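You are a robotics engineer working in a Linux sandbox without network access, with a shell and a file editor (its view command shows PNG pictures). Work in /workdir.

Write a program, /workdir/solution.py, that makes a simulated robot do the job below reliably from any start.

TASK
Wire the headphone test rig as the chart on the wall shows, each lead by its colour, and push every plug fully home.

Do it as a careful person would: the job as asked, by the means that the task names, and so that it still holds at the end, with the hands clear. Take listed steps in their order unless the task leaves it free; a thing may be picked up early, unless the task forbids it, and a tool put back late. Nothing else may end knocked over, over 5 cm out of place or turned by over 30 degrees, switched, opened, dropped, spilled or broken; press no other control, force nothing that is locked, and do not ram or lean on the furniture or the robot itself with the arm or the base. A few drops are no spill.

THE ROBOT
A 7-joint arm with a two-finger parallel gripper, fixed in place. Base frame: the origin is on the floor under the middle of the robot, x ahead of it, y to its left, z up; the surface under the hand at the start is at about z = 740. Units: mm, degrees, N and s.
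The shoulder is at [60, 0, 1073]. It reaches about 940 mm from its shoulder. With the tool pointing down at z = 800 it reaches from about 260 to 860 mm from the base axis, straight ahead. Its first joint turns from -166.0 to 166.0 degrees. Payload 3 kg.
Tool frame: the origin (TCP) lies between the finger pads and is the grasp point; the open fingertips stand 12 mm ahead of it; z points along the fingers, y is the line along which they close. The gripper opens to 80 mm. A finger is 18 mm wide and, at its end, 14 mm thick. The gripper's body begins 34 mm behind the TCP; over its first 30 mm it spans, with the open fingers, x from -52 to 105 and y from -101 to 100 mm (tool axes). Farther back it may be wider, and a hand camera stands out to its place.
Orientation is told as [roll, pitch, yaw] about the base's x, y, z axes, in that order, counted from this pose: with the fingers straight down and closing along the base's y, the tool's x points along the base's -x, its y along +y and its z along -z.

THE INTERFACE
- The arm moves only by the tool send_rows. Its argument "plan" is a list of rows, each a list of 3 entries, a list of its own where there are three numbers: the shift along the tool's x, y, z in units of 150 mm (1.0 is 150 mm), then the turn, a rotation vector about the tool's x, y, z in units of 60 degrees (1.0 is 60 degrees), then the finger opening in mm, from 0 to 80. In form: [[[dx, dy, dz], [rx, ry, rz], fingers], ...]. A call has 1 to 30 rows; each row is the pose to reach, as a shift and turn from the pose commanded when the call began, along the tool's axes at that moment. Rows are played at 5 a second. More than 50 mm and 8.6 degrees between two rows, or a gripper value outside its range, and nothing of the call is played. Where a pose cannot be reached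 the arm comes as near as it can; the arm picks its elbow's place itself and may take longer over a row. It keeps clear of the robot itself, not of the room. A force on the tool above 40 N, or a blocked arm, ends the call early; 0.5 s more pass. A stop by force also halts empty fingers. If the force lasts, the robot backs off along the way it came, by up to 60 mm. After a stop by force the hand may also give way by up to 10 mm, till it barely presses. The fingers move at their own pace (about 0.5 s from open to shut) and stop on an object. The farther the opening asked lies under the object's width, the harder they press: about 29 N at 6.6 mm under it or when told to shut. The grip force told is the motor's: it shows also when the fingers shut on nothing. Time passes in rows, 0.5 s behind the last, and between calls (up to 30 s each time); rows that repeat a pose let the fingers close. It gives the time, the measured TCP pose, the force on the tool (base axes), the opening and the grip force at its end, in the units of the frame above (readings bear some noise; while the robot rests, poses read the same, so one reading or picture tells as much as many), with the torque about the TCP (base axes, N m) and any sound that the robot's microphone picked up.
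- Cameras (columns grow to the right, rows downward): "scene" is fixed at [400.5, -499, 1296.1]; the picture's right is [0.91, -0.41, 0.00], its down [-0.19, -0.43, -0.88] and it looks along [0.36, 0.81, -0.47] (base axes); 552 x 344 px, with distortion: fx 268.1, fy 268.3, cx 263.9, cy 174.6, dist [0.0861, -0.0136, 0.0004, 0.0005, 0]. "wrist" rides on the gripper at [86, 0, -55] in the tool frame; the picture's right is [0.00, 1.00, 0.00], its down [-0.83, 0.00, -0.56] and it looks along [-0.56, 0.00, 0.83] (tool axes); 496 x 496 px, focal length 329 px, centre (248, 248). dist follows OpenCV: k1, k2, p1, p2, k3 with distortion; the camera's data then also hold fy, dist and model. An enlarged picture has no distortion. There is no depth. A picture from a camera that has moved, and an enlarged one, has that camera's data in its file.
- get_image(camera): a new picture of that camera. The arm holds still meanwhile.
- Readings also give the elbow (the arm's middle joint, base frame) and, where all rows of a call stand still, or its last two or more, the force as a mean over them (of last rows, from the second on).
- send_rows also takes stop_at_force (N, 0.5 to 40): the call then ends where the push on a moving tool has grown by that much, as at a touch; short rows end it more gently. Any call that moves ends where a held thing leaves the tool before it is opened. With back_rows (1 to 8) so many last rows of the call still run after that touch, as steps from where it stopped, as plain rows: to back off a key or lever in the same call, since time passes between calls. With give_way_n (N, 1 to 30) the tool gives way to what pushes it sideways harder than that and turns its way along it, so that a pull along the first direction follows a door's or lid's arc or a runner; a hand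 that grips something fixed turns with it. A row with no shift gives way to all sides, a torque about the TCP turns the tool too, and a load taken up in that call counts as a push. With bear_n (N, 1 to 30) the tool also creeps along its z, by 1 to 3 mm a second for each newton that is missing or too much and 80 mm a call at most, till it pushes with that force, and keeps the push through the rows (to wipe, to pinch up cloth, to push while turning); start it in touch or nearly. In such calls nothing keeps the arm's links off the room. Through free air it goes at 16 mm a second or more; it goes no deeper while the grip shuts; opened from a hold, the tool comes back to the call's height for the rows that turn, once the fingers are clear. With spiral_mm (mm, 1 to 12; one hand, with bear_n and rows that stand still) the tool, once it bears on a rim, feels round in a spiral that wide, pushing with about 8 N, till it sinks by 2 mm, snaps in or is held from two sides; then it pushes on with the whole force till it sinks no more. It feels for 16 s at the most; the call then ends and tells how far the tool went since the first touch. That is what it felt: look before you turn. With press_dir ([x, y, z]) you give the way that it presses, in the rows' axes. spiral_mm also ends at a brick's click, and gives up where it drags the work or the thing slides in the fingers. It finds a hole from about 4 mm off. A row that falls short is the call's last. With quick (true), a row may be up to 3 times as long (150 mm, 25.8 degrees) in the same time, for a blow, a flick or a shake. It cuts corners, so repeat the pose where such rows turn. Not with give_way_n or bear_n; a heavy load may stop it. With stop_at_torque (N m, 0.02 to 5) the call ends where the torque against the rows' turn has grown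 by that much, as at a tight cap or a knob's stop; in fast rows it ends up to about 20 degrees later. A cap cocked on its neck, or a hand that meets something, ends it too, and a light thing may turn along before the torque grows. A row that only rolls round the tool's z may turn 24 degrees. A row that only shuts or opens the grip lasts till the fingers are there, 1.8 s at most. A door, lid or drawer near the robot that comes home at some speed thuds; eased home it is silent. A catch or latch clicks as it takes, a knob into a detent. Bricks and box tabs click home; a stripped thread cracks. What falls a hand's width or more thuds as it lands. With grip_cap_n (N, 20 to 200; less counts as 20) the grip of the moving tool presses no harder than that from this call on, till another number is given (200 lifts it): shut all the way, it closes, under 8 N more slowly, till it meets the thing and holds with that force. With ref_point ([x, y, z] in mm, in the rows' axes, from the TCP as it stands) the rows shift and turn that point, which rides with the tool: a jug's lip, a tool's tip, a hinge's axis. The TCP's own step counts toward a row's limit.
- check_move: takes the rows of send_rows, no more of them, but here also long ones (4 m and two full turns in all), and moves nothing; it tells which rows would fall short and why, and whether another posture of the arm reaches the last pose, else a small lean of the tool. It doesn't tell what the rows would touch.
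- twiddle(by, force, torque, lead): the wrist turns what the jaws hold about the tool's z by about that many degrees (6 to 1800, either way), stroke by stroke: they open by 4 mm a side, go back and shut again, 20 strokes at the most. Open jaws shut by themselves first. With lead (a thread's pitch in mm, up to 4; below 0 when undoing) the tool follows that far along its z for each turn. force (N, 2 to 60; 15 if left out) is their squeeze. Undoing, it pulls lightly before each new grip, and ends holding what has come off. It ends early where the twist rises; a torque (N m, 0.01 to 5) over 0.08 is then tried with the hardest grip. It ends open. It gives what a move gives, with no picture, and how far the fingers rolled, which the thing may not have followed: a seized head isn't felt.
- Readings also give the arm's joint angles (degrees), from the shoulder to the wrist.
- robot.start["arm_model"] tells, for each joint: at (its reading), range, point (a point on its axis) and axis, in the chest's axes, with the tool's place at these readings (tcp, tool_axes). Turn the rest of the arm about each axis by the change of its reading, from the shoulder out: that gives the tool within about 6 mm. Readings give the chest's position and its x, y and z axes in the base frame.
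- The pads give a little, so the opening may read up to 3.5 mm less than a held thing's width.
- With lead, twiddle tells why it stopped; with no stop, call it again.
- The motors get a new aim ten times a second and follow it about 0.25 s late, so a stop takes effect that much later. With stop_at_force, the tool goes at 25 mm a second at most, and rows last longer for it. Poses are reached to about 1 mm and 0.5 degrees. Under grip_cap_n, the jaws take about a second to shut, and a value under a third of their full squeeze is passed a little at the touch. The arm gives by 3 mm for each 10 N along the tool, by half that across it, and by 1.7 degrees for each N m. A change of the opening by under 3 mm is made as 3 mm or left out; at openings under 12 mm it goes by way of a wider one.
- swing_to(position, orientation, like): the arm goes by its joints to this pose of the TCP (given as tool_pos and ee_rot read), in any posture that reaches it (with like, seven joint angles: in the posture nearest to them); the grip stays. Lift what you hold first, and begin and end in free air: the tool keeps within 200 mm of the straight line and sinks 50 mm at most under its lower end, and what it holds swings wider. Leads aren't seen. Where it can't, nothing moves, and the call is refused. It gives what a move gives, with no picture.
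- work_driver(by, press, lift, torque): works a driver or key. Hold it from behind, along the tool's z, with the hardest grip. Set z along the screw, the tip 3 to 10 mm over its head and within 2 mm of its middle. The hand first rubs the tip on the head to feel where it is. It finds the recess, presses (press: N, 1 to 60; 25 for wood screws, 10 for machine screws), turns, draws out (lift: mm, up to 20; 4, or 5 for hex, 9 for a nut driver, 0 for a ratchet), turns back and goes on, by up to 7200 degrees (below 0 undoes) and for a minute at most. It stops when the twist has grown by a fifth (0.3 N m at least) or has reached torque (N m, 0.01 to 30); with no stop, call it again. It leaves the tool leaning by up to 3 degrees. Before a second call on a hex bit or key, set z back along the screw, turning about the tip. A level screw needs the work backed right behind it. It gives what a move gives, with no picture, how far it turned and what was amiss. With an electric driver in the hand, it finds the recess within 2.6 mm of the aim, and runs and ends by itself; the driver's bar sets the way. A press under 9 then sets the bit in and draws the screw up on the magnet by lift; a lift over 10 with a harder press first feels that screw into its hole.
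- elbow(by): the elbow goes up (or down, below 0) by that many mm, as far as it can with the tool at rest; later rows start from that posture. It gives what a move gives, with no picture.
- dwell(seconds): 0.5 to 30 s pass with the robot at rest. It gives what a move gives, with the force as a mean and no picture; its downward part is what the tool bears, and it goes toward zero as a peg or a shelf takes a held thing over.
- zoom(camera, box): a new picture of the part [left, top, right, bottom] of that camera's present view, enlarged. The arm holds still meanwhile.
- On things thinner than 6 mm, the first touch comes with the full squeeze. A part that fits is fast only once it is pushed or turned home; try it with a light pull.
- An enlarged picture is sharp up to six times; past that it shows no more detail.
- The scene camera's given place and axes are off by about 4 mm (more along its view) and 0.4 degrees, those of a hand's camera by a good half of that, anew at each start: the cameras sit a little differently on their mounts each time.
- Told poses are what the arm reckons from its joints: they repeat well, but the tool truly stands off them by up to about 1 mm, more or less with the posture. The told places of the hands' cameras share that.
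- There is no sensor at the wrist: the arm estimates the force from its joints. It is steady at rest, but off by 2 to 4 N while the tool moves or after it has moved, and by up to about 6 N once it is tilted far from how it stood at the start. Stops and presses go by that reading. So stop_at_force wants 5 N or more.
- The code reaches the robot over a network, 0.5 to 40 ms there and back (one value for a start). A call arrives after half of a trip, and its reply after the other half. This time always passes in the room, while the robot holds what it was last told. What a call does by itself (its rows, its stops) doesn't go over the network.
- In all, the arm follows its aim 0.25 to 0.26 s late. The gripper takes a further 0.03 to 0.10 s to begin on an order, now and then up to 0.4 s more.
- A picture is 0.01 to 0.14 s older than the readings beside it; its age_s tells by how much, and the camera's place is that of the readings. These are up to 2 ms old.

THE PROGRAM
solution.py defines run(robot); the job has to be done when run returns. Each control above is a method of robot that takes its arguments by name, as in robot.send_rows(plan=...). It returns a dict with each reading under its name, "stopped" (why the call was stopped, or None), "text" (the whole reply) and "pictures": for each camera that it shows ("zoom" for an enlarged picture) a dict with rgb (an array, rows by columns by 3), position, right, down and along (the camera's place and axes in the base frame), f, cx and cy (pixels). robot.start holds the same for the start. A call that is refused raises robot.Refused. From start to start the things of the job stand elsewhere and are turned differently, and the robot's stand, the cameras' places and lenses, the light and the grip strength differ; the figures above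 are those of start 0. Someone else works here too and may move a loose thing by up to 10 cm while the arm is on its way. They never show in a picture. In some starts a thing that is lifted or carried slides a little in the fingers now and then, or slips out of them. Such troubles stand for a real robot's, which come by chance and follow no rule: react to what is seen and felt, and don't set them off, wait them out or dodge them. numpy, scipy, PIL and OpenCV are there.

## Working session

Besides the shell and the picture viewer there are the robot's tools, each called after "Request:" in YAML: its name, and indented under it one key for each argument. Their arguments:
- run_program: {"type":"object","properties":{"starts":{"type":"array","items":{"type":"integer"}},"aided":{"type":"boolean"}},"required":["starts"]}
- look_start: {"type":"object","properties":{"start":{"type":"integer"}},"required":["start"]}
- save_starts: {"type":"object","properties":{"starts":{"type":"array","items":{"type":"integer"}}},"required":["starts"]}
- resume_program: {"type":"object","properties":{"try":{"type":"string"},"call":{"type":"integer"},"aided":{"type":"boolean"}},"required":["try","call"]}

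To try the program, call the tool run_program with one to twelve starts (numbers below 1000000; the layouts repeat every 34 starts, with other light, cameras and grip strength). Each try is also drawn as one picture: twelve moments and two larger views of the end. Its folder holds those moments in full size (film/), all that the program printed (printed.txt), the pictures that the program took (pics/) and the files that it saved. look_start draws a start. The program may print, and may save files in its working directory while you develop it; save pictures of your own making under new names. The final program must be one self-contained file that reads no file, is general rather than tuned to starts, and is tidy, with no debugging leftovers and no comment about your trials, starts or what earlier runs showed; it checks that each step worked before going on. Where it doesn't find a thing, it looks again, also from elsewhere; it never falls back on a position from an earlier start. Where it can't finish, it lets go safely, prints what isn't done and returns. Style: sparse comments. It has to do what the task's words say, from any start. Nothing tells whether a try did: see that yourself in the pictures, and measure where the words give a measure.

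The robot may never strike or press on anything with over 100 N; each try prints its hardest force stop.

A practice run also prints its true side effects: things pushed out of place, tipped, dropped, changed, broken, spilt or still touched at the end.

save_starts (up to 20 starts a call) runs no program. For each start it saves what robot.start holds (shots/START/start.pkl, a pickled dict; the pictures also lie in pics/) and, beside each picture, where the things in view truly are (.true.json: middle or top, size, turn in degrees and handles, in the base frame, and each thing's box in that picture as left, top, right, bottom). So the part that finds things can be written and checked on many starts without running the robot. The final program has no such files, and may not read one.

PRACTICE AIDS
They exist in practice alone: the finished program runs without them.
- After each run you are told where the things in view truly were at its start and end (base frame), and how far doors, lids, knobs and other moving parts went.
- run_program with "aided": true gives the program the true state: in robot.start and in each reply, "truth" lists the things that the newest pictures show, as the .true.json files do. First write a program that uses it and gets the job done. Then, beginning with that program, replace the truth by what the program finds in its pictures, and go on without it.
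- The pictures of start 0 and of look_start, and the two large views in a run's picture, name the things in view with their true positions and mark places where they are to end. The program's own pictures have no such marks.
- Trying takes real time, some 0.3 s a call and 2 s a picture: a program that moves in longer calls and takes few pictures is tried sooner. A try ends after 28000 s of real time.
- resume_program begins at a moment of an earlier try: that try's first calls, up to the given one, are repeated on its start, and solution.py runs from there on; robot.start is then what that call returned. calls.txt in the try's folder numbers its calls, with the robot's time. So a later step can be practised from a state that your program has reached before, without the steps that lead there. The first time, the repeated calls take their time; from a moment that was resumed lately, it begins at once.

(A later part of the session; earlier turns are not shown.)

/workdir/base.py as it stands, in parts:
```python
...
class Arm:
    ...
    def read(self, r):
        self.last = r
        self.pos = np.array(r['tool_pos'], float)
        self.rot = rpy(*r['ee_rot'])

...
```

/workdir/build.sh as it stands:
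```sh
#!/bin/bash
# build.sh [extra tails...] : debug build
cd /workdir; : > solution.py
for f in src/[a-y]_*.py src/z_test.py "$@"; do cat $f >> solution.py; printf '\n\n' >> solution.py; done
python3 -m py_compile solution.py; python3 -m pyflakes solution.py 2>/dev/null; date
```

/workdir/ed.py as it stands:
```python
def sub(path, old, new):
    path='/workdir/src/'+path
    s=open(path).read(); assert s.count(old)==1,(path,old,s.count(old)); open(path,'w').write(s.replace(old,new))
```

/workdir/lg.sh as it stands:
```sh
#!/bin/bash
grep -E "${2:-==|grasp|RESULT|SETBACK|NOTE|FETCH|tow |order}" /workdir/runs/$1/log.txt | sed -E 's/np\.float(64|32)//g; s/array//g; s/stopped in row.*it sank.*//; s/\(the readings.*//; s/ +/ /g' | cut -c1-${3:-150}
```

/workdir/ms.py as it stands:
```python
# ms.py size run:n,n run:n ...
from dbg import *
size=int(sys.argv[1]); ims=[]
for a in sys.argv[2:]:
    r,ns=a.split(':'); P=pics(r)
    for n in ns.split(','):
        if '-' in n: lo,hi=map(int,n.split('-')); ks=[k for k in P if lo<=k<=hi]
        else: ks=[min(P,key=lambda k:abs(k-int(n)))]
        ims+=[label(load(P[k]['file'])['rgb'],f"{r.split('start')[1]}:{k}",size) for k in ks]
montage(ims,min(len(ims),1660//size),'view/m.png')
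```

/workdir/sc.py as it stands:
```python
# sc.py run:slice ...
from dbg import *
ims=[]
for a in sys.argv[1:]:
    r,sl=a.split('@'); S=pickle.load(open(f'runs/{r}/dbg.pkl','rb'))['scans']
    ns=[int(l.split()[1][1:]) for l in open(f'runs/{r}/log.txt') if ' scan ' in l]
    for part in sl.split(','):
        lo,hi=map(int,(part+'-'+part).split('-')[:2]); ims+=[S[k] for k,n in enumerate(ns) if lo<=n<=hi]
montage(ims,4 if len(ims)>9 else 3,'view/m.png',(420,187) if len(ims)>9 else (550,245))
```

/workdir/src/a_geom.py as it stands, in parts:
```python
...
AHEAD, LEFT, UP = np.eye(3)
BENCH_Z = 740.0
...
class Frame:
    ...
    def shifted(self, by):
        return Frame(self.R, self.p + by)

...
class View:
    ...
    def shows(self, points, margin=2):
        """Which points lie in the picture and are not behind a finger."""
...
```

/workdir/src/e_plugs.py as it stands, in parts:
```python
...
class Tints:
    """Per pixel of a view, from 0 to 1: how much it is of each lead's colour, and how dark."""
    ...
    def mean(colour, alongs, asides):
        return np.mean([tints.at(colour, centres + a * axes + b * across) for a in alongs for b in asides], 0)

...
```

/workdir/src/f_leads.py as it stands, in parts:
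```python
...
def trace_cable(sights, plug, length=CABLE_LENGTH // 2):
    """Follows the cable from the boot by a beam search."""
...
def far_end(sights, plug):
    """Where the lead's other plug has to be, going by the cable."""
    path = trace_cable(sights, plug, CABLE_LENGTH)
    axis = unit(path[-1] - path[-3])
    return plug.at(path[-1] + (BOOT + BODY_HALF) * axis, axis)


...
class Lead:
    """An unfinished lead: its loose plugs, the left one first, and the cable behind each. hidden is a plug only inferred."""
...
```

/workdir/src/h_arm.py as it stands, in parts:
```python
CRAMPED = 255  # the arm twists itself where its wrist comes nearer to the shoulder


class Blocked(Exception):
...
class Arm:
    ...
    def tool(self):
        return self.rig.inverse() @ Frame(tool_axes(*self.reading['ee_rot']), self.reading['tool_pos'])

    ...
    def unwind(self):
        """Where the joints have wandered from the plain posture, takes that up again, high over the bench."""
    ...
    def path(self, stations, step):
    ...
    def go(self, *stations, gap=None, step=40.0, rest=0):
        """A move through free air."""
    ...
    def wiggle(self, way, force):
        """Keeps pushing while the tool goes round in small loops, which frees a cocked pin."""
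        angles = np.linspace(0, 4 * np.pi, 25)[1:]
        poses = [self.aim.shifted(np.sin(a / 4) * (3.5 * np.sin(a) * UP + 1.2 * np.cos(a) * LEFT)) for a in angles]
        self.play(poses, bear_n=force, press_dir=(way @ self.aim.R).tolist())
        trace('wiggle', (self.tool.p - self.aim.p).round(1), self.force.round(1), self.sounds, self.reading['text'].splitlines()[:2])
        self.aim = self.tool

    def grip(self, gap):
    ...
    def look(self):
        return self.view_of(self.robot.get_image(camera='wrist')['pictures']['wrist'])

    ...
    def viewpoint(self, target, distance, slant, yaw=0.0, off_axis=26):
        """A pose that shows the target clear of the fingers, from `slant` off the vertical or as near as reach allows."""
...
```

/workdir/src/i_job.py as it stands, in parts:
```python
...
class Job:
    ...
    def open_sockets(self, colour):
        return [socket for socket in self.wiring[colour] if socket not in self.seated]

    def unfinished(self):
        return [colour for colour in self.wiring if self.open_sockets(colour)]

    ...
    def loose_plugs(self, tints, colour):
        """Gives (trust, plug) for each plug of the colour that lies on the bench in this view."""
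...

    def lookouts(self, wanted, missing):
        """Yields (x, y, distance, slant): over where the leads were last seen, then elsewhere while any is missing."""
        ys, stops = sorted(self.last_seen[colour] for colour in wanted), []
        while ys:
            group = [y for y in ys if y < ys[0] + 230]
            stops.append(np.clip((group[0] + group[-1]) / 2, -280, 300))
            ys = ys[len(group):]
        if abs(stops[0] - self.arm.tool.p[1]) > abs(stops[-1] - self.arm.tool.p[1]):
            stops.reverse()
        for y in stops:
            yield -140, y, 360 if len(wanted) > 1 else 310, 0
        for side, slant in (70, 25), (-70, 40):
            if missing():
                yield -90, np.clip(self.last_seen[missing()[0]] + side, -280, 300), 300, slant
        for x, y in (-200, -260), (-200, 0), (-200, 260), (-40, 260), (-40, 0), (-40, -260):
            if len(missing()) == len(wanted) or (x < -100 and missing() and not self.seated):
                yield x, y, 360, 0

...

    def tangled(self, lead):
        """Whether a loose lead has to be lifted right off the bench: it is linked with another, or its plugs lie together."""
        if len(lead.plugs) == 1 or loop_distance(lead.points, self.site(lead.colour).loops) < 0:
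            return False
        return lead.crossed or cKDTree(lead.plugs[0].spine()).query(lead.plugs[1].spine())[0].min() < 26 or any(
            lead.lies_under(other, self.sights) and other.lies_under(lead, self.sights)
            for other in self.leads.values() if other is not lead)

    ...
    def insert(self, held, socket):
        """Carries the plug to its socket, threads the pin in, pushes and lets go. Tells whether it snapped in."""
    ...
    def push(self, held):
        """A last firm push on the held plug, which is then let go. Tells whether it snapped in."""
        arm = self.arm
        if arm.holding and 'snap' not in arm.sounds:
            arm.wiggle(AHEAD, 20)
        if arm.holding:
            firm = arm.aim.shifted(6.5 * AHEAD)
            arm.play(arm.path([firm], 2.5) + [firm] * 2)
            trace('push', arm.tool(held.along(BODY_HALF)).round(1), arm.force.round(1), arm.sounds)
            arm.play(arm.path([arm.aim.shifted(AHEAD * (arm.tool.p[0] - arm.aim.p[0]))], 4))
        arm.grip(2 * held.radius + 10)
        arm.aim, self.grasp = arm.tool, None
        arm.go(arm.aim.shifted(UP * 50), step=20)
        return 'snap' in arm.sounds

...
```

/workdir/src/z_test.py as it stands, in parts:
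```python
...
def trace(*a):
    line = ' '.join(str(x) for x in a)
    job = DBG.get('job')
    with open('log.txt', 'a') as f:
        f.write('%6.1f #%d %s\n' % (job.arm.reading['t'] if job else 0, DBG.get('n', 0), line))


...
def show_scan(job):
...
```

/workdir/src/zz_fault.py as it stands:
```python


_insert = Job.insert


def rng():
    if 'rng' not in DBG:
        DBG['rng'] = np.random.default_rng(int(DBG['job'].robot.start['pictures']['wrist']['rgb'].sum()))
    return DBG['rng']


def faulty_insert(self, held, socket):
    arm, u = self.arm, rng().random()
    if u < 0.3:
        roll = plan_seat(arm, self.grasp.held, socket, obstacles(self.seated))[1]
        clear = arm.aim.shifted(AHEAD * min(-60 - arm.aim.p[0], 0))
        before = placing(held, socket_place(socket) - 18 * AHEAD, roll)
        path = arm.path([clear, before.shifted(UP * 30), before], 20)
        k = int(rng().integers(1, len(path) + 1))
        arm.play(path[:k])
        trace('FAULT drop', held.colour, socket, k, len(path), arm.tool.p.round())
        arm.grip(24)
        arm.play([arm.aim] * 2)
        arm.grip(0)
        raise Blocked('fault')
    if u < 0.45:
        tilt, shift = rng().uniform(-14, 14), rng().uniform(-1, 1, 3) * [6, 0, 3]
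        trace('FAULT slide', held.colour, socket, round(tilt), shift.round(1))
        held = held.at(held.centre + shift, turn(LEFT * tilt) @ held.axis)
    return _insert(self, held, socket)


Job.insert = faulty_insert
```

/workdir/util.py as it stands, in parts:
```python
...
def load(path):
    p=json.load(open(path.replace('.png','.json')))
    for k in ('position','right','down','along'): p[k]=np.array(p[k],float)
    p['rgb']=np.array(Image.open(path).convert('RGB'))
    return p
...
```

```bash
cd /workdir && cat > /tmp/e.py <<'E'
import sys; sys.path.insert(0,'/workdir')
from ed import sub
sub('h_arm.py', """self.sounds, self.reading['text'].splitlines()[:2])
        self.aim = self.tool
""", """self.sounds)
        self.aim = self.tool.shifted(GIVE * force * way)
""")
sub('h_arm.py', """CRAMPED = 255  # the arm twists itself where its wrist comes nearer to the shoulder
""", """CRAMPED = 255  # the arm twists itself where its wrist comes nearer to the shoulder
GIVE = 0.25  # mm per N of a level push
""")
sub('i_job.py', "firm = arm.aim.shifted(6.5 * AHEAD)", "firm = arm.tool.shifted(6.5 * AHEAD)")
E
python3 /tmp/e.py; cat > rg.sh <<'E'
#!/bin/bash
awk -v a=$2 -v b=$3 '{n=substr($2,2)+0} n>=a && n<=b' /workdir/runs/$1/log.txt | grep -v -E "  found|  fit " | sed -E 's/np\.float(64|32)//g; s/array//g; s/ +/ /g' | cut -c1-${4:-200}
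E
chmod +x rg.sh; ./rg.sh 019_start35 157 172; echo; ./rg.sh 019_start40 240 292
```

```text
 245.6 #159 scan 3 hidden [] missing []
 245.6 #159 order [('yellow', 0), ('red', 0), ('orange', 0)] 3.1 under []
 245.6 #159 tow ([(([-191., 138.]), -37), (([-222., 97.]), -37)], 136, (0.5), (3.2))
 245.6 #159 FETCH yellow [-263. 116.] [-321. 220.] 36 15
 252.9 #164 down 1.0 [ 0.3 -0.7 0.7] [-1.6 0.1 1.7]
 252.9 #165 NOTE [] stopped in row 1: the force on the tool passed its limit at 40 N (the readings are from after the stop); the commanded pose is now the measured one
 262.2 #167 towed 2.7 [1. 0. 7.]

 421.2 #243 scan 1 hidden [] missing []
 421.2 #243 order [('orange', 0), ('blue', 1)] 1.1 under [('blue', 'orange')]
 421.2 #243 tow ([(([-259., 20.]), -116), (([-241., 17.]), -91)], 136, (4.6), (15.0))
 421.2 #243 FETCH orange [-307. 119.] [-193. 159.] -12 -54
 428.6 #248 down 0.0 [-0.5 -0.4 0.7] [-0.1 -1.4 5.1]
 428.6 #249 NOTE [] stopped in row 1: the force on the tool passed its limit at 40 N (the readings are from after the stop); the commanded pose is now the measured one
 429.3 #249 gripped 15.8
 429.3 #249 SETBACK orange the fingers did not close on the cable alone
 439.8 #253 scan 1 hidden [] missing []
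 439.8 #253 order [('orange', 0), ('blue', 1)] 1.1 under [('blue', 'orange')]
 439.8 #253 tow ([(([-267., -16.]), -90), (([-250., -10.]), -62)], 136, (7.1), (17.1))
 439.8 #253 FETCH orange [-307. 121.] [-281. 136.] -12 -23
 447.2 #258 down 0.5 [-0.4 0.2 0.9] [ 0. -0.6 1.3]
 448.3 #259 NOTE airborne
 476.5 #263 towed 2.6 [-0. 0. 10.]
 486.7 #267 scan 1 hidden [] missing []
 486.7 #267 order [('orange', 0), ('blue', 1)] 1.1 under [('blue', 'orange')]
 486.7 #267 tow ([(([-217., 126.]), -122), (([-244., 161.]), -104)], 128, (2.5), (18.1))
 486.7 #267 FETCH orange [-314. 130.] [-173. 285.] 56 6
 494.4 #272 down 0.0 [-0.4 0. 0.8] [-0.1 -0.3 0.7]
 507.7 #275 towed 2.3 [-0. 0. 10.]
 517.6 #279 scan 1 hidden [] missing []
 517.6 #279 order [('orange', 0), ('blue', 0)] 2.1 under [('blue', 'orange')]
 517.6 #279 == orange 11 [(([-263., 173.]), -115), (([-120., -66.]), 69)] [] 16.6
 517.6 #279 overhead [-263.3 172.8 746. ] yaw -115 tilt -0.0 | err [ 2. 4.4 -4.1] yaw -177.6 | true z 750.1 tilt -4
 517.6 #279 rough ((1.4), [4, 24, -8, 0, 5], 0)
 523.1 #283 stereo [-265. 174.9 749.8] yaw -115 tilt -3.7 | err [ 0.2 6.4 -0.3] yaw -178.4 | true z 750.1 tilt -4
 523.1 #283 grasp ((4.0), [8, 24, -8, 0, 5], (1.9))
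 524.8 #284 SETBACK orange the pose is out of reach
 533.2 #288 scan 1 hidden [] missing []
 533.2 #288 order [('orange', 0), ('blue', 0)] 3.1 under [('blue', 'orange')]
 533.2 #288 == orange 11 [(([-263., 173.]), -115), (([-120., -66.]), 69)] [] 16.6
 533.2 #288 overhead [-263.3 172.7 746. ] yaw -115 tilt 0.0 | err [ 2. 4.3 -4.1] yaw -177.7 | true z 750.1 tilt -4
 533.2 #288 rough ((1.4), [4, 24, -8, 0, 5], 0)
 538.6 #292 stereo [-265. 174.5 749.5] yaw -115 tilt -3.5 | err [ 0.3 6.1 -0.7] yaw -178.3 | true z 750.1 tilt -4
 538.6 #292 grasp ((4.5), [11, 24, -8, 0, 5], (2.0))
```

```bash
cd /workdir && python3 sc.py 019_start40@200-400; sed -n '163,167p' runs/019_start35/calls.txt | cut -c1-300; python3 - <<'E'
import pickle,numpy as np
for r in('019_start35','019_start40'):
    J=np.array(pickle.load(open(f'runs/{r}/dbg.pkl','rb'))['joints'])
    calls=[l.split() for l in open(f'runs/{r}/calls.txt') if 'send_rows' in l]
    for k,c in enumerate(calls):
        if r.endswith('35') and c[0].strip(':.') in('163','164','165') or r.endswith('40') and c[0].strip(':.') in('247','248','249','258','259','282','284'): print(r,c[0],J[k])
E
./lg.sh 019_start40 "FETCH|airborne|==|SETBACK" 110 | tail -22
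```

```text
163 252.2 s send_rows
164 252.9 s send_rows
165 253.7 s send_rows
166 260.3 s send_rows
167 262.2 s send_rows
019_start35 163 [ 35.8  20.1   2.9 157.1 -24.4   2.9 -18.3]
019_start35 164 [ 36.3  20.6   2.4 156.9 -24.6   2.5 -18. ]
019_start35 165 [ 36.   20.3   2.7 157.  -24.5   2.7 -18.2]
019_start40 247 [ 44.2  17.7  -1.6 165.   -9.1  -2.6  19.2]
019_start40 248 [ 44.3  18.1  -1.7 164.9  -9.   -3.   19.2]
019_start40 249 [ 44.   18.   -1.5 164.9  -9.1  -2.8  19.1]
019_start40 258 [ 44.   18.1  -1.8 164.6 -12.4  -2.6  22.1]
019_start40 259 [ 44.   18.1  -1.8 164.6 -12.4  -2.6  22.1]
019_start40 282 [ 54.    2.7  -0.4 158.6 -21.9  21.3 119.8]
019_start40 284 [ 54.    2.8  -0.4 158.6 -21.9  21.3 119.8]
 272.3 #171 FETCH red [-241. 358.] [-349. 276.] 105 133
 305.5 #185 == red 3 [(([-198., 273.]), 5), (([-166., 302.]), 82)] [-1] 1.0
 339.3 #207 == red 1 [(([-191., 300.]), 96)] [0] 0.5
 373.7 #229 FETCH blue [-313. 108.] [-310. 152.] 9 -1
 381.9 #235 NOTE airborne
 421.2 #243 FETCH orange [-307. 119.] [-193. 159.] -12 -54
 429.3 #249 SETBACK orange the fingers did not close on the cable alone
 439.8 #253 FETCH orange [-307. 121.] [-281. 136.] -12 -23
 448.3 #259 NOTE airborne
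 486.7 #267 FETCH orange [-314. 130.] [-173. 285.] 56 6
 517.6 #279 == orange 11 [(([-263., 173.]), -115), (([-120., -66.]), 69)] [] 16.6
 524.8 #284 SETBACK orange the pose is out of reach
 533.2 #288 == orange 11 [(([-263., 173.]), -115), (([-120., -66.]), 69)] [] 16.6
 570.9 #311 == orange 9 [(([-154., -83.]), 83)] [0] 6.9
 606.8 #333 FETCH blue [-314. 177.] [-289. 195.] -34 -47
 629.9 #345 == blue 4 [(([-169., 119.]), -23), (([-202., 41.]), -110)] [0] 3.7
 662.9 #367 == blue 6 [(([-287., 30.]), -136)] [0] 6.3
 668.6 #371 SETBACK blue other leads are in the way of the fingers
 680.9 #377 FETCH blue [-259. 58.] [-205. 83.] 44 28
 704.0 #389 == blue 6 [(([-238., 60.]), -143)] [0] 0.0
 719.7 #398 SETBACK blue the plug sits at the very tips of the fingers
 740.8 #404 == blue 6 [(([-207., 74.]), -147)] [0] 0.7
```

View /workdir/view/m.png

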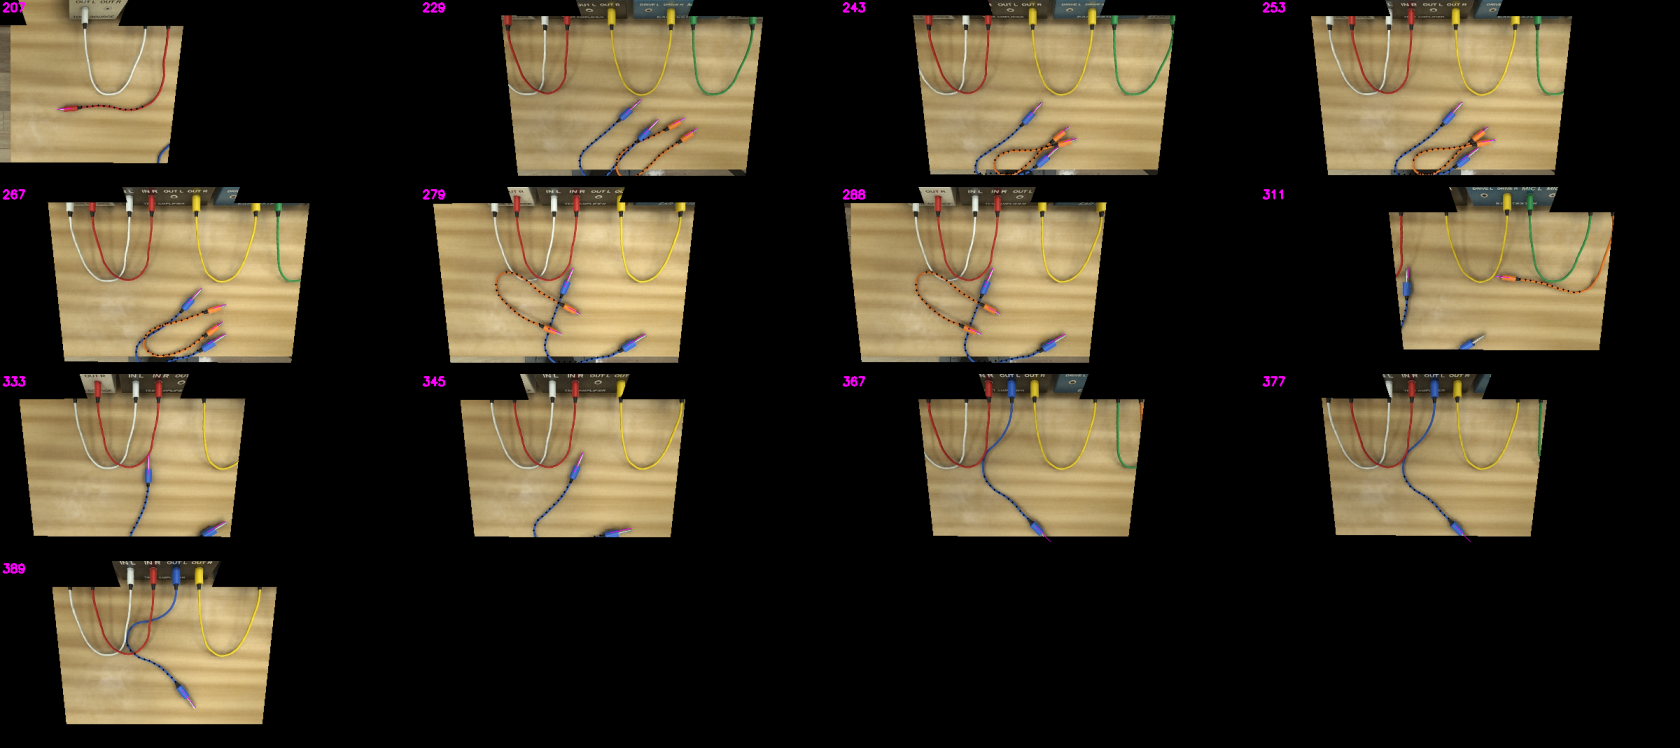

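```bash
cd /workdir && python3 - <<'E'
import re,glob,numpy as np
num=lambda s:[float(x) for x in re.findall(r'-?\d+\.?\d*',s)]
A=[];B=[]
for d in sorted(glob.glob('runs/01[4789]_start*')+glob.glob('runs/02*_start*')):
    L=open(d+'/log.txt').read().splitlines()
    for k,l in enumerate(L):
        if re.search(r' down -?\d',l):
            v=num(l); nx=L[k+1]; A.append((v[-1],v[5],'STOP' if 'limit' in nx else 'miss' if 'gripped' in nx else 'lost' if 'left the tool' in ' '.join(L[k+1:k+3]) else 'ok',d[5:]))
        elif ' down [' in l: B.append(num(l)[-1])
A.sort(); print(len(A),np.percentile([a[0] for a in A],[0,5,25,50,75,90,95]).round(1),np.percentile(B,[0,5,25,50,75,90,95]).round(1))
print([a for a in A if a[0]>1.3 or a[2]!='ok'])
E
```

```text
157 [-2.2 -1.   0.   0.6  1.4  2.5  7.3] [-2.30e+00 -9.00e-01 -1.00e-01  7.00e-01  1.70e+00  5.80e+00  7.57e+02]
[(1.0, 1.3, 'miss', '017_start6'), (1.4, 0.8, 'ok', '019_start40'), (1.4, 0.9, 'ok', '017_start20'), (1.4, 1.1, 'ok', '017_start34'), (1.4, 1.1, 'ok', '017_start9'), (1.4, 1.2, 'ok', '017_start18'), (1.4, 1.4, 'ok', '017_start34'), (1.5, 0.7, 'ok', '017_start18'), (1.5, 1.0, 'ok', '017_start18'), (1.6, 0.9, 'ok', '019_start35'), (1.7, 0.7, 'STOP', '019_start35'), (1.8, 0.4, 'ok', '019_start43'), (1.8, 0.6, 'ok', '019_start43'), (1.9, 0.6, 'ok', '017_start14'), (1.9, 1.1, 'ok', '017_start34'), (2.0, 0.5, 'ok', '017_start39'), (2.0, 0.8, 'ok', '014_start10'), (2.1, 0.7, 'ok', '018_start4'), (2.2, 0.2, 'ok', '019_start43'), (2.2, 0.3, 'ok', '019_start44'), (2.2, 0.6, 'ok', '017_start14'), (2.2, 1.0, 'ok', '017_start42'), (2.3, 0.5, 'ok', '014_start21'), (2.3, 1.1, 'ok', '017_start34'), (2.5, 0.6, 'ok', '019_start43'), (2.5, 0.8, 'ok', '019_start40'), (2.5, 1.1, 'ok', '019_start35'), (2.8, 0.7, 'ok', '014_start10'), (2.8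, 0.9, 'ok', '017_start34'), (3.0, 0.5, 'ok', '019_start43'), (3.0, 0.8, 'ok', '017_start9'), (3.1, 0.7, 'ok', '019_start40'), (5.1, 0.7, 'STOP', '019_start40'), (7.0, 3.6, 'ok', '019_start45'), (8.4, 3.4, 'ok', '020_start45'), (8.7, 3.2, 'ok', '017_start53'), (9.1, 3.2, 'ok', '017_start20'), (9.1, 3.6, 'ok', '019_start40'), (10.5, 3.8, 'ok', '019_start43'), (10.7, 3.7, 'ok', '017_start18'), (11.5, 3.8, 'ok', '017_start20'), (11.6, 2.9, 'ok', '017_start34')]
```

```bash
cd /workdir && ./rg.sh 019_start45 283 305 150; python3 ms.py 330 019_start45:286-297 019_start38:354-358; cp view/m.png view/m1.png; python3 sc.py 019_start45@283-310 019_start38@345-365; python3 - <<'E'
from PIL import Image
a,b=Image.open('/workdir/view/m1.png'),Image.open('/workdir/view/m.png')
c=Image.new('RGB',(max(a.width,b.width),a.height+b.height)); c.paste(a,(0,0)); c.paste(b,(0,a.height)); c.save('/workdir/view/m.png')
E
```

```text
 469.2 #284 seated [-13.3 231.4 785. ] yaw 0 tilt 0.0 | err [-0.2 -1.3 0. ] yaw 0.1 | true z 785.0 tilt 1
 469.2 #284 RESULT red 1 -0.7 1.0 0.9 1.0 0 heard: snap
 476.3 #287 scan 1 hidden [] missing []
 476.3 #287 order [('green', 0)] 1.1 under []
 476.3 #287 tow ([(([-203., -286.]), 9), (([-196., -337.]), 9)], 124, (0.8), (3.2))
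 476.3 #287 FETCH green [-314. -353.] [-340. -368.] 15 17
 479.3 #289 SETBACK green the cable is not where it was seen
 486.8 #293 scan 1 hidden [] missing []
 486.8 #293 order [('green', 0)] 1.1 under []
 486.8 #293 tow ([(([-205., -271.]), 7), (([-199., -323.]), 7)], 116, (1.1), (3.3))
 486.8 #293 FETCH green [-315. -282.] [-344. -278.] -1 -1
 493.6 #298 down -7.0 [ 0.6 -0.1 3.6] [-1.5 2. 7. ]
 499.8 #301 towed 2.7 [ 1. -0. 10.]
 509.8 #305 scan 1 hidden [] missing []
 509.8 #305 order [('green', 1)] 0.0 under []
 509.8 #305 == green 8 [(([-203., -291.]), 0), (([-167., -301.]), -82)] [0] 0.8
 509.8 #305 overhead [-203.5 -291.3 746. ] yaw -0 tilt -0.0 | err [-1.1 -1.1 -0. ] yaw -0.4 | true z 746.0 tilt -0
 509.8 #305 rough ((0.4), [4, 0, -14, 0, 5], 0)
```

View /workdir/view/m.png

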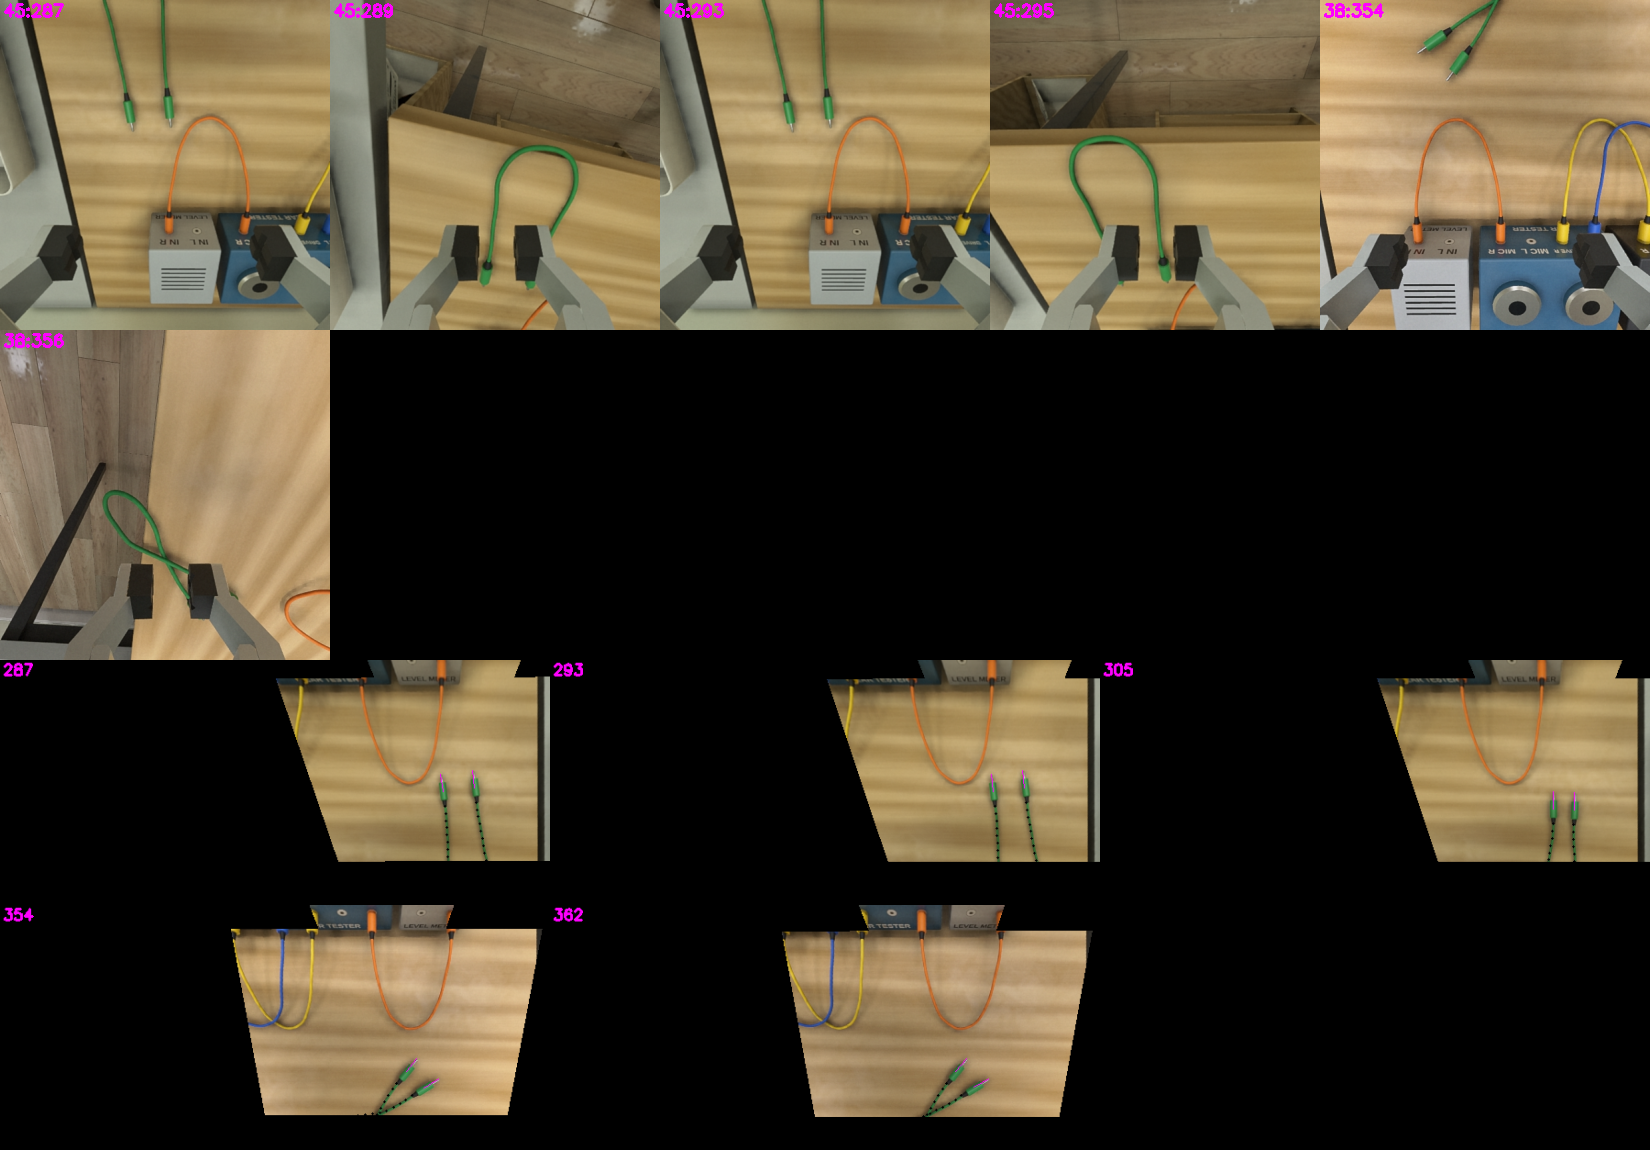

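```bash
cd /workdir && cat > /tmp/e.py <<'E'
import sys; sys.path.insert(0,'/workdir')
from ed import sub
s=open('/workdir/src/i_job.py').read()
a=s.index('    def lookouts(self'); b=s.index('    def tangled(self')
new='''    def lookouts(self, wanted):
        """Yields (x, y, distance, slant): over where the leads were last seen, then elsewhere for what is missing."""

        def missing():
            return [colour for colour in wanted if colour not in self.leads or self.leads[colour].hidden]

        ys, stops = sorted(self.last_seen[colour] for colour in wanted), []
        while ys:
            group = [y for y in ys if y < ys[0] + 230]
            stops.append((group[0] + group[-1]) / 2)
            ys = ys[len(group):]
        if abs(stops[0] - self.arm.tool.p[1]) > abs(stops[-1] - self.arm.tool.p[1]):
            stops.reverse()
        for y in stops:
            yield -140, y, 360 if len(self.open_sockets(wanted[0])) > 1 else 310, 0
        for side, slant in (70, 25), (-70, 40):
            if missing():
                yield -90, self.last_seen[missing()[0]] + side, 300, slant
        for x, y in (-200, -260), (-200, 0), (-200, 260), (-40, 260), (-40, 0), (-40, -260):
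            if len(missing()) == len(wanted) or (x < -100 and missing() and not self.seated):
                yield x, y, 360, 0
        for colour in wanted:
            lead = self.leads.get(colour)
            if lead and not any(tints.view.shows(lead.bight, 10) for tints in self.sights):
                yield -200, lead.bight[1], 360, 0

    def scan(self, wanted):
        """Looks down on the bench for the wanted leads, and notes all leads seen."""
        self.sights, self.leads = [], {}
        found = {colour: [] for colour in self.unfinished()}
        self.arm.unwind()
        for x, y, distance, slant in self.lookouts(wanted):
            self.arm.go(self.arm.viewpoint([x, np.clip(y, -280, 300), BENCH_Z], distance, slant), gap=80, rest=2)
            self.sights.append(Tints(self.arm.look(), self.wood))
            for colour, known in found.items():
                ranked = sorted(known + self.loose_plugs(self.sights[-1], colour), key=lambda item: -item[0])
                known[:] = [(trust, plug) for k, (trust, plug) in enumerate(ranked)
                            if all(np.linalg.norm(plug.centre - other.centre) > 11 for _, other in ranked[:k])]
                if known:
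                    self.note_lead([plug for _, plug in known])
        for colour, lead in self.leads.items():
            self.last_seen[colour] = lead.points[:, 1].mean()
        trace('scan', len(self.sights), 'hidden', [colour for colour in wanted if colour in self.leads and self.leads[colour].hidden], 'missing', set(wanted) - set(self.leads))
        show_scan(self)

    def note_lead(self, plugs):
        colour = plugs[0].colour
        count = len(self.open_sockets(colour))
        hidden = [far_end(self.sights, plugs[0])] if len(plugs) < count else []
        plugs = plugs[:count] + hidden
        self.leads[colour] = Lead(plugs, [trace_cable(self.sights, plug) for plug in plugs], *hidden)

'''
open('/workdir/src/i_job.py','w').write(s[:a]+new+s[b:])
E
python3 /tmp/e.py; ./build.sh src/zz_fault.py
```

```text
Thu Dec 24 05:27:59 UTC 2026
```

Request:
run_program:
  starts: [6,34,53,72,77,88,46,50]
  aided: true

```text
start 6: the program ran to its end; ended at 1119 s after 636 calls; force stops 0; side effects: none; picture: runs/021_start6/film.png
truly, at the start (base frame, mm): white lead middle [323.0, 310.0, 743.0]; white plug middle [399.0, 377.0, 746.0], turned -34.0 degrees; red lead middle [213.0, 483.0, 743.0]; blue lead middle [453.0, 142.0, 744.0]; blue plug middle [523.0, 228.0, 747.0], turned -53.0 degrees; blue plug middle [550.0, 186.0, 747.0], turned -50.0 degrees; yellow lead middle [449.0, 239.0, 743.0]; yellow plug middle [483.0, 343.0, 747.0], turned -32.0 degrees; yellow plug middle [527.0, 315.0, 747.0], turned -32.0 degrees; green lead middle [636.0, -44.0, 743.0]; green plug middle [673.0, 51.0, 746.0], turned -36.0 degrees; green plug middle [715.0, 20.0, 746.0], turned -36.0 degrees; orange lead middle [482.0, 90.0, 744.0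]; orange plug middle [574.0, 132.0, 746.0], turned -79.0 degrees; orange plug middle [582.0, 85.0, 746.0], turned -81.0 degrees
truly, at the end (base frame, mm): white lead middle [363.0, 442.0, 766.0]; white plug middle [470.0, 468.0, 785.0], turned -45.0 degrees; red lead middle [392.0, 414.0, 767.0]; red plug middle [420.0, 518.0, 785.0], turned -45.0 degrees; red plug middle [499.0, 438.0, 785.0], turned -45.0 degrees; blue lead middle [495.0, 312.0, 770.0]; blue plug middle [535.0, 414.0, 785.0], turned -45.0 degrees; blue plug middle [614.0, 335.0, 785.0], turned -45.0 degrees; yellow lead middle [533.0, 273.0, 766.0]; yellow plug middle [564.0, 385.0, 785.0], turned -45.0 degrees; yellow plug middle [643.0, 305.0, 785.0], turned -45.0 degrees; green lead middle [640.0, 165.0, 768.0]; green plug middle [668.0, 270.0, 785.0], turned -45.0 degrees; green plug middle [747.0, 191.0, 785.0], turned -45.0 degrees; orange lead middle [670.0, 133.0, 779.0]; orange plug middle [776.0, 161.0, 785.0], turned 135.0 degrees
seated 12

start 34: the program ran to its end; ended at 933 s after 561 calls; force stops 0; side effects: none; picture: runs/021_start34/film.png
truly, at the start (base frame, mm): white lead middle [292.0, 399.0, 743.0]; white plug middle [329.0, 494.0, 746.0], turned -37.0 degrees; white plug middle [371.0, 462.0, 746.0], turned -37.0 degrees; red lead middle [168.0, 492.0, 743.0]; red plug middle [227.0, 573.0, 746.0], turned -51.0 degrees; red plug middle [260.0, 533.0, 746.0], turned -51.0 degrees; blue lead middle [400.0, 210.0, 743.0]; blue plug middle [490.0, 274.0, 747.0], turned -67.0 degrees; blue plug middle [507.0, 225.0, 747.0], turned -71.0 degrees; yellow lead middle [397.0, 305.0, 743.0]; yellow plug middle [420.0, 412.0, 747.0],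 turned -26.0 degrees; yellow plug middle [467.0, 389.0, 747.0], turned -26.0 degrees; green lead middle [617.0, 98.0, 743.0]; green plug middle [703.0, 151.0, 746.0], turned -74.0 degrees; green plug middle [718.0, 101.0, 746.0], turned -74.0 degrees; orange lead middle [506.0, 125.0, 743.0]
truly, at the end (base frame, mm): white lead middle [327.0, 478.0, 766.0]; white plug middle [434.0, 503.0, 785.0], turned -45.0 degrees; red lead middle [357.0, 448.0, 767.0]; red plug middle [384.0, 553.0, 785.0], turned -45.0 degrees; red plug middle [464.0, 474.0, 785.0], turned -45.0 degrees; blue lead middle [466.0, 339.0, 767.0]; blue plug middle [499.0, 450.0, 785.0], turned -45.0 degrees; blue plug middle [578.0, 371.0, 785.0], turned -45.0 degrees; yellow lead middle [497.0, 308.0, 765.0]; yellow plug middle [529.0, 420.0, 785.0], turned -45.0 degrees; yellow plug middle [608.0, 341.0, 785.0], turned -45.0 degrees; green lead middle [606.0, 199.0, 768.0]; green plug middle [632.0, 305.0, 785.0], turned -45.0 degrees; green plug middle [711.0, 226.0, 785.0], turned -45.0 degrees; orange lead middle [635.0, 171.0, 765.0]; orange plug middle [662.0, 276.0, 785.0], turned -45.0 degrees
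seated 12

start 53: the program ran to its end; ended at 1242 s after 679 calls; force stops 0; side effects: none; picture: runs/021_start53/film.png
truly, at the start (base frame, mm): white lead middle [383.0, 404.0, 743.0]; white plug middle [430.0, 494.0, 746.0], turned -42.0 degrees; white plug middle [469.0, 459.0, 746.0], turned -42.0 degrees; red lead middle [269.0, 578.0, 743.0]; red plug middle [281.0, 678.0, 746.0], turned -22.0 degrees; red plug middle [329.0, 659.0, 746.0], turned -22.0 degrees; blue lead middle [519.0, 194.0, 743.0]; blue plug middle [543.0, 299.0, 747.0], turned -23.0 degrees; blue plug middle [591.0, 278.0, 747.0], turned -23.0 degrees; yellow lead middle [417.0, 267.0, 743.0]; yellow plug middle [458.0, 368.0, 747.0], turned -36.0 degrees; yellow plug middle [500.0, 337.0, 747.0], turned -36.0 degrees; green lead middle [742.0, 76.0, 743.0]; green plug middle [784.0, 169.0, 746.0], turned -39.0 degrees; green plug middle [824.0, 136.0, 746.0], turned -39.0 degrees; orange lead middle [539.0, 86.0, 743.0]
truly, at the end (base frame, mm): white lead middle [366.0, 511.0, 764.0]; white plug middle [390.0, 618.0, 785.0], turned -45.0 degrees; white plug middle [470.0, 539.0, 785.0], turned -45.0 degrees; red lead middle [414.0, 504.0, 780.0]; red plug middle [420.0, 588.0, 785.0], turned -45.0 degrees; red plug middle [499.0, 509.0, 785.0], turned -45.0 degrees; blue lead middle [498.0, 378.0, 768.0]; blue plug middle [535.0, 485.0, 785.0], turned -45.0 degrees; blue plug middle [614.0, 406.0, 785.0], turned -45.0 degrees; yellow lead middle [533.0, 344.0, 766.0]; yellow plug middle [564.0, 455.0, 785.0], turned -45.0 degrees; yellow plug middle [643.0, 376.0, 785.0], turned -45.0 degrees; green lead middle [643.0, 234.0, 766.0]; green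 plug middle [668.0, 341.0, 785.0], turned -45.0 degrees; green plug middle [747.0, 262.0, 785.0], turned -45.0 degrees; orange lead middle [670.0, 207.0, 765.0]
seated 12

start 72: the program ran to its end; ended at 864 s after 495 calls; force stops 0; side effects: none; picture: runs/021_start72/film.png
truly, at the start (base frame, mm): white lead middle [422.0, 334.0, 743.0]; white plug middle [499.0, 399.0, 746.0], turned -65.0 degrees; white plug middle [522.0, 352.0, 746.0], turned -65.0 degrees; red lead middle [321.0, 317.0, 743.0]; red plug middle [356.0, 412.0, 746.0], turned -34.0 degrees; red plug middle [398.0, 383.0, 746.0], turned -37.0 degrees; blue lead middle [610.0, 184.0, 744.0]; blue plug middle [698.0, 249.0, 747.0], turned -67.0 degrees; blue plug middle [716.0, 201.0, 747.0], turned -65.0 degrees; yellow lead middle [564.0, 200.0, 744.0]; yellow plug middle [565.0, 309.0, 747.0], turned -15.0 degrees; yellow plug middle [616.0, 297.0, 747.0], turned -15.0 degrees; green lead middle [783.0, -83.0, 743.0]; orange lead middle [641.0, 53.0, 743.0]
truly, at the end (base frame, mm): white lead middle [469.0, 407.0, 767.0]; white plug middle [576.0, 433.0, 785.0], turned -45.0 degrees; red lead middle [500.0, 376.0, 769.0]; red plug middle [526.0, 482.0, 785.0], turned -46.0 degrees; red plug middle [605.0, 403.0, 785.0], turned -45.0 degrees; blue lead middle [610.0, 267.0, 765.0]; blue plug middle [641.0, 379.0, 785.0], turned -45.0 degrees; blue plug middle [720.0, 300.0, 785.0], turned -45.0 degrees; yellow lead middle [639.0, 238.0, 765.0]; yellow plug middle [670.0, 349.0, 785.0], turned -45.0 degrees; yellow plug middle [750.0, 270.0, 785.0], turned -45.0 degrees; green lead middle [747.0, 129.0, 767.0]; green plug middle [774.0, 235.0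, 785.0], turned -45.0 degrees; green plug middle [853.0, 155.0, 785.0], turned -44.0 degrees; orange lead middle [778.0, 99.0, 765.0]; orange plug middle [803.0, 205.0, 785.0], turned -45.0 degrees
seated 12

start 77: the program ran to its end; ended at 1251 s after 717 calls; force stops 0; side effects: none; picture: runs/021_start77/film.png
truly, at the start (base frame, mm): white lead middle [327.0, 216.0, 743.0]; white plug middle [326.0, 317.0, 746.0], turned -14.0 degrees; white plug middle [377.0, 304.0, 746.0], turned -15.0 degrees; red lead middle [327.0, 323.0, 743.0]; red plug middle [374.0, 412.0, 746.0], turned -42.0 degrees; red plug middle [412.0, 377.0, 746.0], turned -42.0 degrees; blue lead middle [460.0, 101.0, 743.0]; blue plug middle [515.0, 195.0, 747.0], turned -45.0 degrees; blue plug middle [552.0, 158.0, 747.0], turned -45.0 degrees; yellow lead middle [412.0, 208.0, 743.0]; yellow plug middle [473.0, 298.0, 747.0], turned -48.0 degrees; yellow plug middle [508.0, 260.0, 747.0], turned -48.0 degrees; green lead middle [596.0, -12.0, 744.0]; green plug middle [690.0, 32.0, 746.0], turned -75.0 degrees; green plug middle [694.0, -20.0, 746.0], turned -81.0 degrees; orange lead middle [579.0, 30.0, 744.0]
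truly, at the end (base frame, mm): white lead middle [363.0, 372.0, 767.0]; white plug middle [390.0, 477.0, 785.0], turned -45.0 degrees; white plug middle [469.0, 397.0, 785.0], turned -45.0 degrees; red lead middle [393.0, 341.0, 768.0]; red plug middle [420.0, 447.0, 785.0], turned -45.0 degrees; red plug middle [499.0, 368.0, 785.0], turned -45.0 degrees; blue lead middle [503.0, 232.0, 766.0]; blue plug middle [535.0, 344.0, 785.0], turned -45.0 degrees; blue plug middle [614.0, 264.0, 785.0], turned -45.0 degrees; yellow lead middle [532.0, 206.0, 761.0]; yellow plug middle [564.0, 314.0, 785.0], turned -45.0 degrees; yellow plug middle [643.0, 235.0, 785.0], turned -45.0 degrees; green lead middle [642.0, 92.0, 769.0]; green plug middle [667.0, 199.0, 785.0], turned -45.0 degrees; green plug middle [747.0, 120.0, 785.0], turned -45.0 degrees; orange lead middle [671.0, 65.0, 765.0]
seated 12

start 88: the program ran to its end; ended at 924 s after 543 calls; force stops 0; side effects: none; picture: runs/021_start88/film.png
truly, at the start (base frame, mm): white lead middle [360.0, 302.0, 745.0]; white plug middle [412.0, 396.0, 746.0], turned -44.0 degrees; white plug middle [437.0, 354.0, 746.0], turned -36.0 degrees; red lead middle [294.0, 434.0, 743.0]; red plug middle [353.0, 516.0, 746.0], turned -50.0 degrees; red plug middle [386.0, 476.0, 746.0], turned -50.0 degrees; blue lead middle [522.0, 106.0, 743.0]; blue plug middle [562.0, 207.0, 747.0], turned -36.0 degrees; blue plug middle [605.0, 176.0, 747.0], turned -36.0 degrees; yellow lead middle [428.0, 270.0, 744.0]; yellow plug middle [515.0, 336.0, 747.0], turned -63.0 degrees; yellow plug middle [536.0, 288.0, 747.0], turned -67.0 degrees; green lead middle [729.0, -79.0, 743.0]; green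 plug middle [760.0, 18.0, 746.0], turned -33.0 degrees; green plug middle [803.0, -10.0, 746.0], turned -33.0 degrees; orange lead middle [694.0, -1.0, 743.0]
truly, at the end (base frame, mm): white lead middle [399.0, 405.0, 769.0]; white plug middle [426.0, 512.0, 785.0], turned -45.0 degrees; white plug middle [505.0, 433.0, 785.0], turned -45.0 degrees; red lead middle [429.0, 377.0, 767.0]; red plug middle [455.0, 482.0, 785.0], turned -45.0 degrees; red plug middle [535.0, 403.0, 785.0], turned -45.0 degrees; blue lead middle [538.0, 267.0, 767.0]; blue plug middle [570.0, 379.0, 785.0], turned -45.0 degrees; blue plug middle [649.0, 300.0, 785.0], turned -45.0 degrees; yellow lead middle [562.0, 244.0, 773.0]; yellow plug middle [679.0, 270.0, 785.0], turned 135.0 degrees; yellow plug middle [600.0, 349.0, 785.0], turned 135.0 degrees; green lead middle [677.0, 127.0, 768.0]; green plug middle [703.0, 235.0, 785.0], turned -44.0 degrees; green plug middle [782.0, 156.0, 785.0], turned -45.0 degrees; orange lead middle [705.0, 100.0, 766.0]
seated 12

start 46: the program ran to its end; ended at 1075 s after 607 calls; force stops 0; side effects: none; picture: runs/021_start46/film.png
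truly, at the start (base frame, mm): white lead middle [406.0, 483.0, 743.0]; white plug middle [473.0, 559.0, 746.0], turned -56.0 degrees; white plug middle [502.0, 516.0, 746.0], turned -56.0 degrees; red lead middle [246.0, 596.0, 743.0]; red plug middle [325.0, 659.0, 746.0], turned -66.0 degrees; red plug middle [346.0, 611.0, 746.0], turned -66.0 degrees; blue lead middle [523.0, 267.0, 743.0]; blue plug middle [589.0, 353.0, 747.0], turned -51.0 degrees; blue plug middle [622.0, 313.0, 747.0], turned -51.0 degrees; yellow lead middle [459.0, 320.0, 743.0]; yellow plug middle [481.0, 427.0, 747.0], turned -25.0 degrees; yellow plug middle [528.0, 404.0, 747.0], turned -25.0 degrees; green lead middle [788.0, 129.0, 743.0]; green plug middle [836.0, 219.0, 746.0], turned -43.0 degrees; green plug middle [874.0, 183.0, 746.0], turned -43.0 degrees; orange lead middle [668.0, 152.0, 743.0]
truly, at the end (base frame, mm): white lead middle [399.0, 549.0, 765.0]; white plug middle [505.0, 574.0, 785.0], turned -45.0 degrees; red lead middle [434.0, 514.0, 767.0]; red plug middle [455.0, 624.0, 785.0], turned -45.0 degrees; red plug middle [535.0, 544.0, 785.0], turned -45.0 degrees; blue lead middle [541.0, 407.0, 766.0]; blue plug middle [570.0, 520.0, 785.0], turned -45.0 degrees; blue plug middle [649.0, 441.0, 785.0], turned -45.0 degrees; yellow lead middle [571.0, 383.0, 760.0]; yellow plug middle [600.0, 491.0, 785.0], turned -45.0 degrees; yellow plug middle [679.0, 412.0, 785.0], turned -45.0 degrees; green lead middle [683.0, 268.0, 772.0]; green plug middle [782.0, 297.0, 785.0], turned 136.0 degrees; green plug middle [703.0, 376.0, 785.0], turned 136.0 degrees; orange lead middle [749.0, 254.0, 802.0]; orange plug middle [732.0, 346.0, 785.0], turned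 -46.0 degrees
seated 12

start 50: the program ran to its end; ended at 778 s after 458 calls; force stops 0; side effects: none; picture: runs/021_start50/film.png
truly, at the start (base frame, mm): white lead middle [300.0, 387.0, 743.0]; white plug middle [339.0, 481.0, 746.0], turned -37.0 degrees; white plug middle [380.0, 450.0, 746.0], turned -37.0 degrees; red lead middle [249.0, 460.0, 743.0]; red plug middle [282.0, 556.0, 746.0], turned -34.0 degrees; red plug middle [325.0, 527.0, 746.0], turned -34.0 degrees; blue lead middle [440.0, 259.0, 743.0]; blue plug middle [528.0, 323.0, 747.0], turned -67.0 degrees; blue plug middle [548.0, 275.0, 747.0], turned -67.0 degrees; yellow lead middle [314.0, 298.0, 743.0]; yellow plug middle [376.0, 388.0, 747.0], turned -49.0 degrees; yellow plug middle [410.0, 349.0, 747.0], turned -49.0 degrees; green lead middle [781.0, 53.0, 743.0]; green plug middle [802.0, 152.0, 746.0], turned -27.0 degrees; green plug middle [849.0, 128.0, 746.0], turned -27.0 degrees; orange lead middle [552.0, 97.0, 743.0]
truly, at the end (base frame, mm): white lead middle [327.0, 478.0, 766.0]; white plug middle [434.0, 503.0, 785.0], turned -45.0 degrees; red lead middle [358.0, 447.0, 767.0]; red plug middle [385.0, 553.0, 785.0], turned -45.0 degrees; red plug middle [464.0, 474.0, 785.0], turned -45.0 degrees; blue lead middle [467.0, 339.0, 765.0]; blue plug middle [499.0, 450.0, 785.0], turned -45.0 degrees; blue plug middle [578.0, 371.0, 785.0], turned -45.0 degrees; yellow lead middle [497.0, 308.0, 767.0]; yellow plug middle [529.0, 420.0, 785.0], turned -45.0 degrees; yellow plug middle [608.0, 341.0, 785.0], turned -45.0 degrees; green lead middle [605.0, 200.0, 766.0]; green plug middle [632.0, 305.0, 785.0], turned -45.0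 degrees; green plug middle [711.0, 226.0, 785.0], turned -45.0 degrees; orange lead middle [636.0, 170.0, 765.0]; orange plug middle [662.0, 276.0, 785.0], turned -45.0 degrees
seated 12
```

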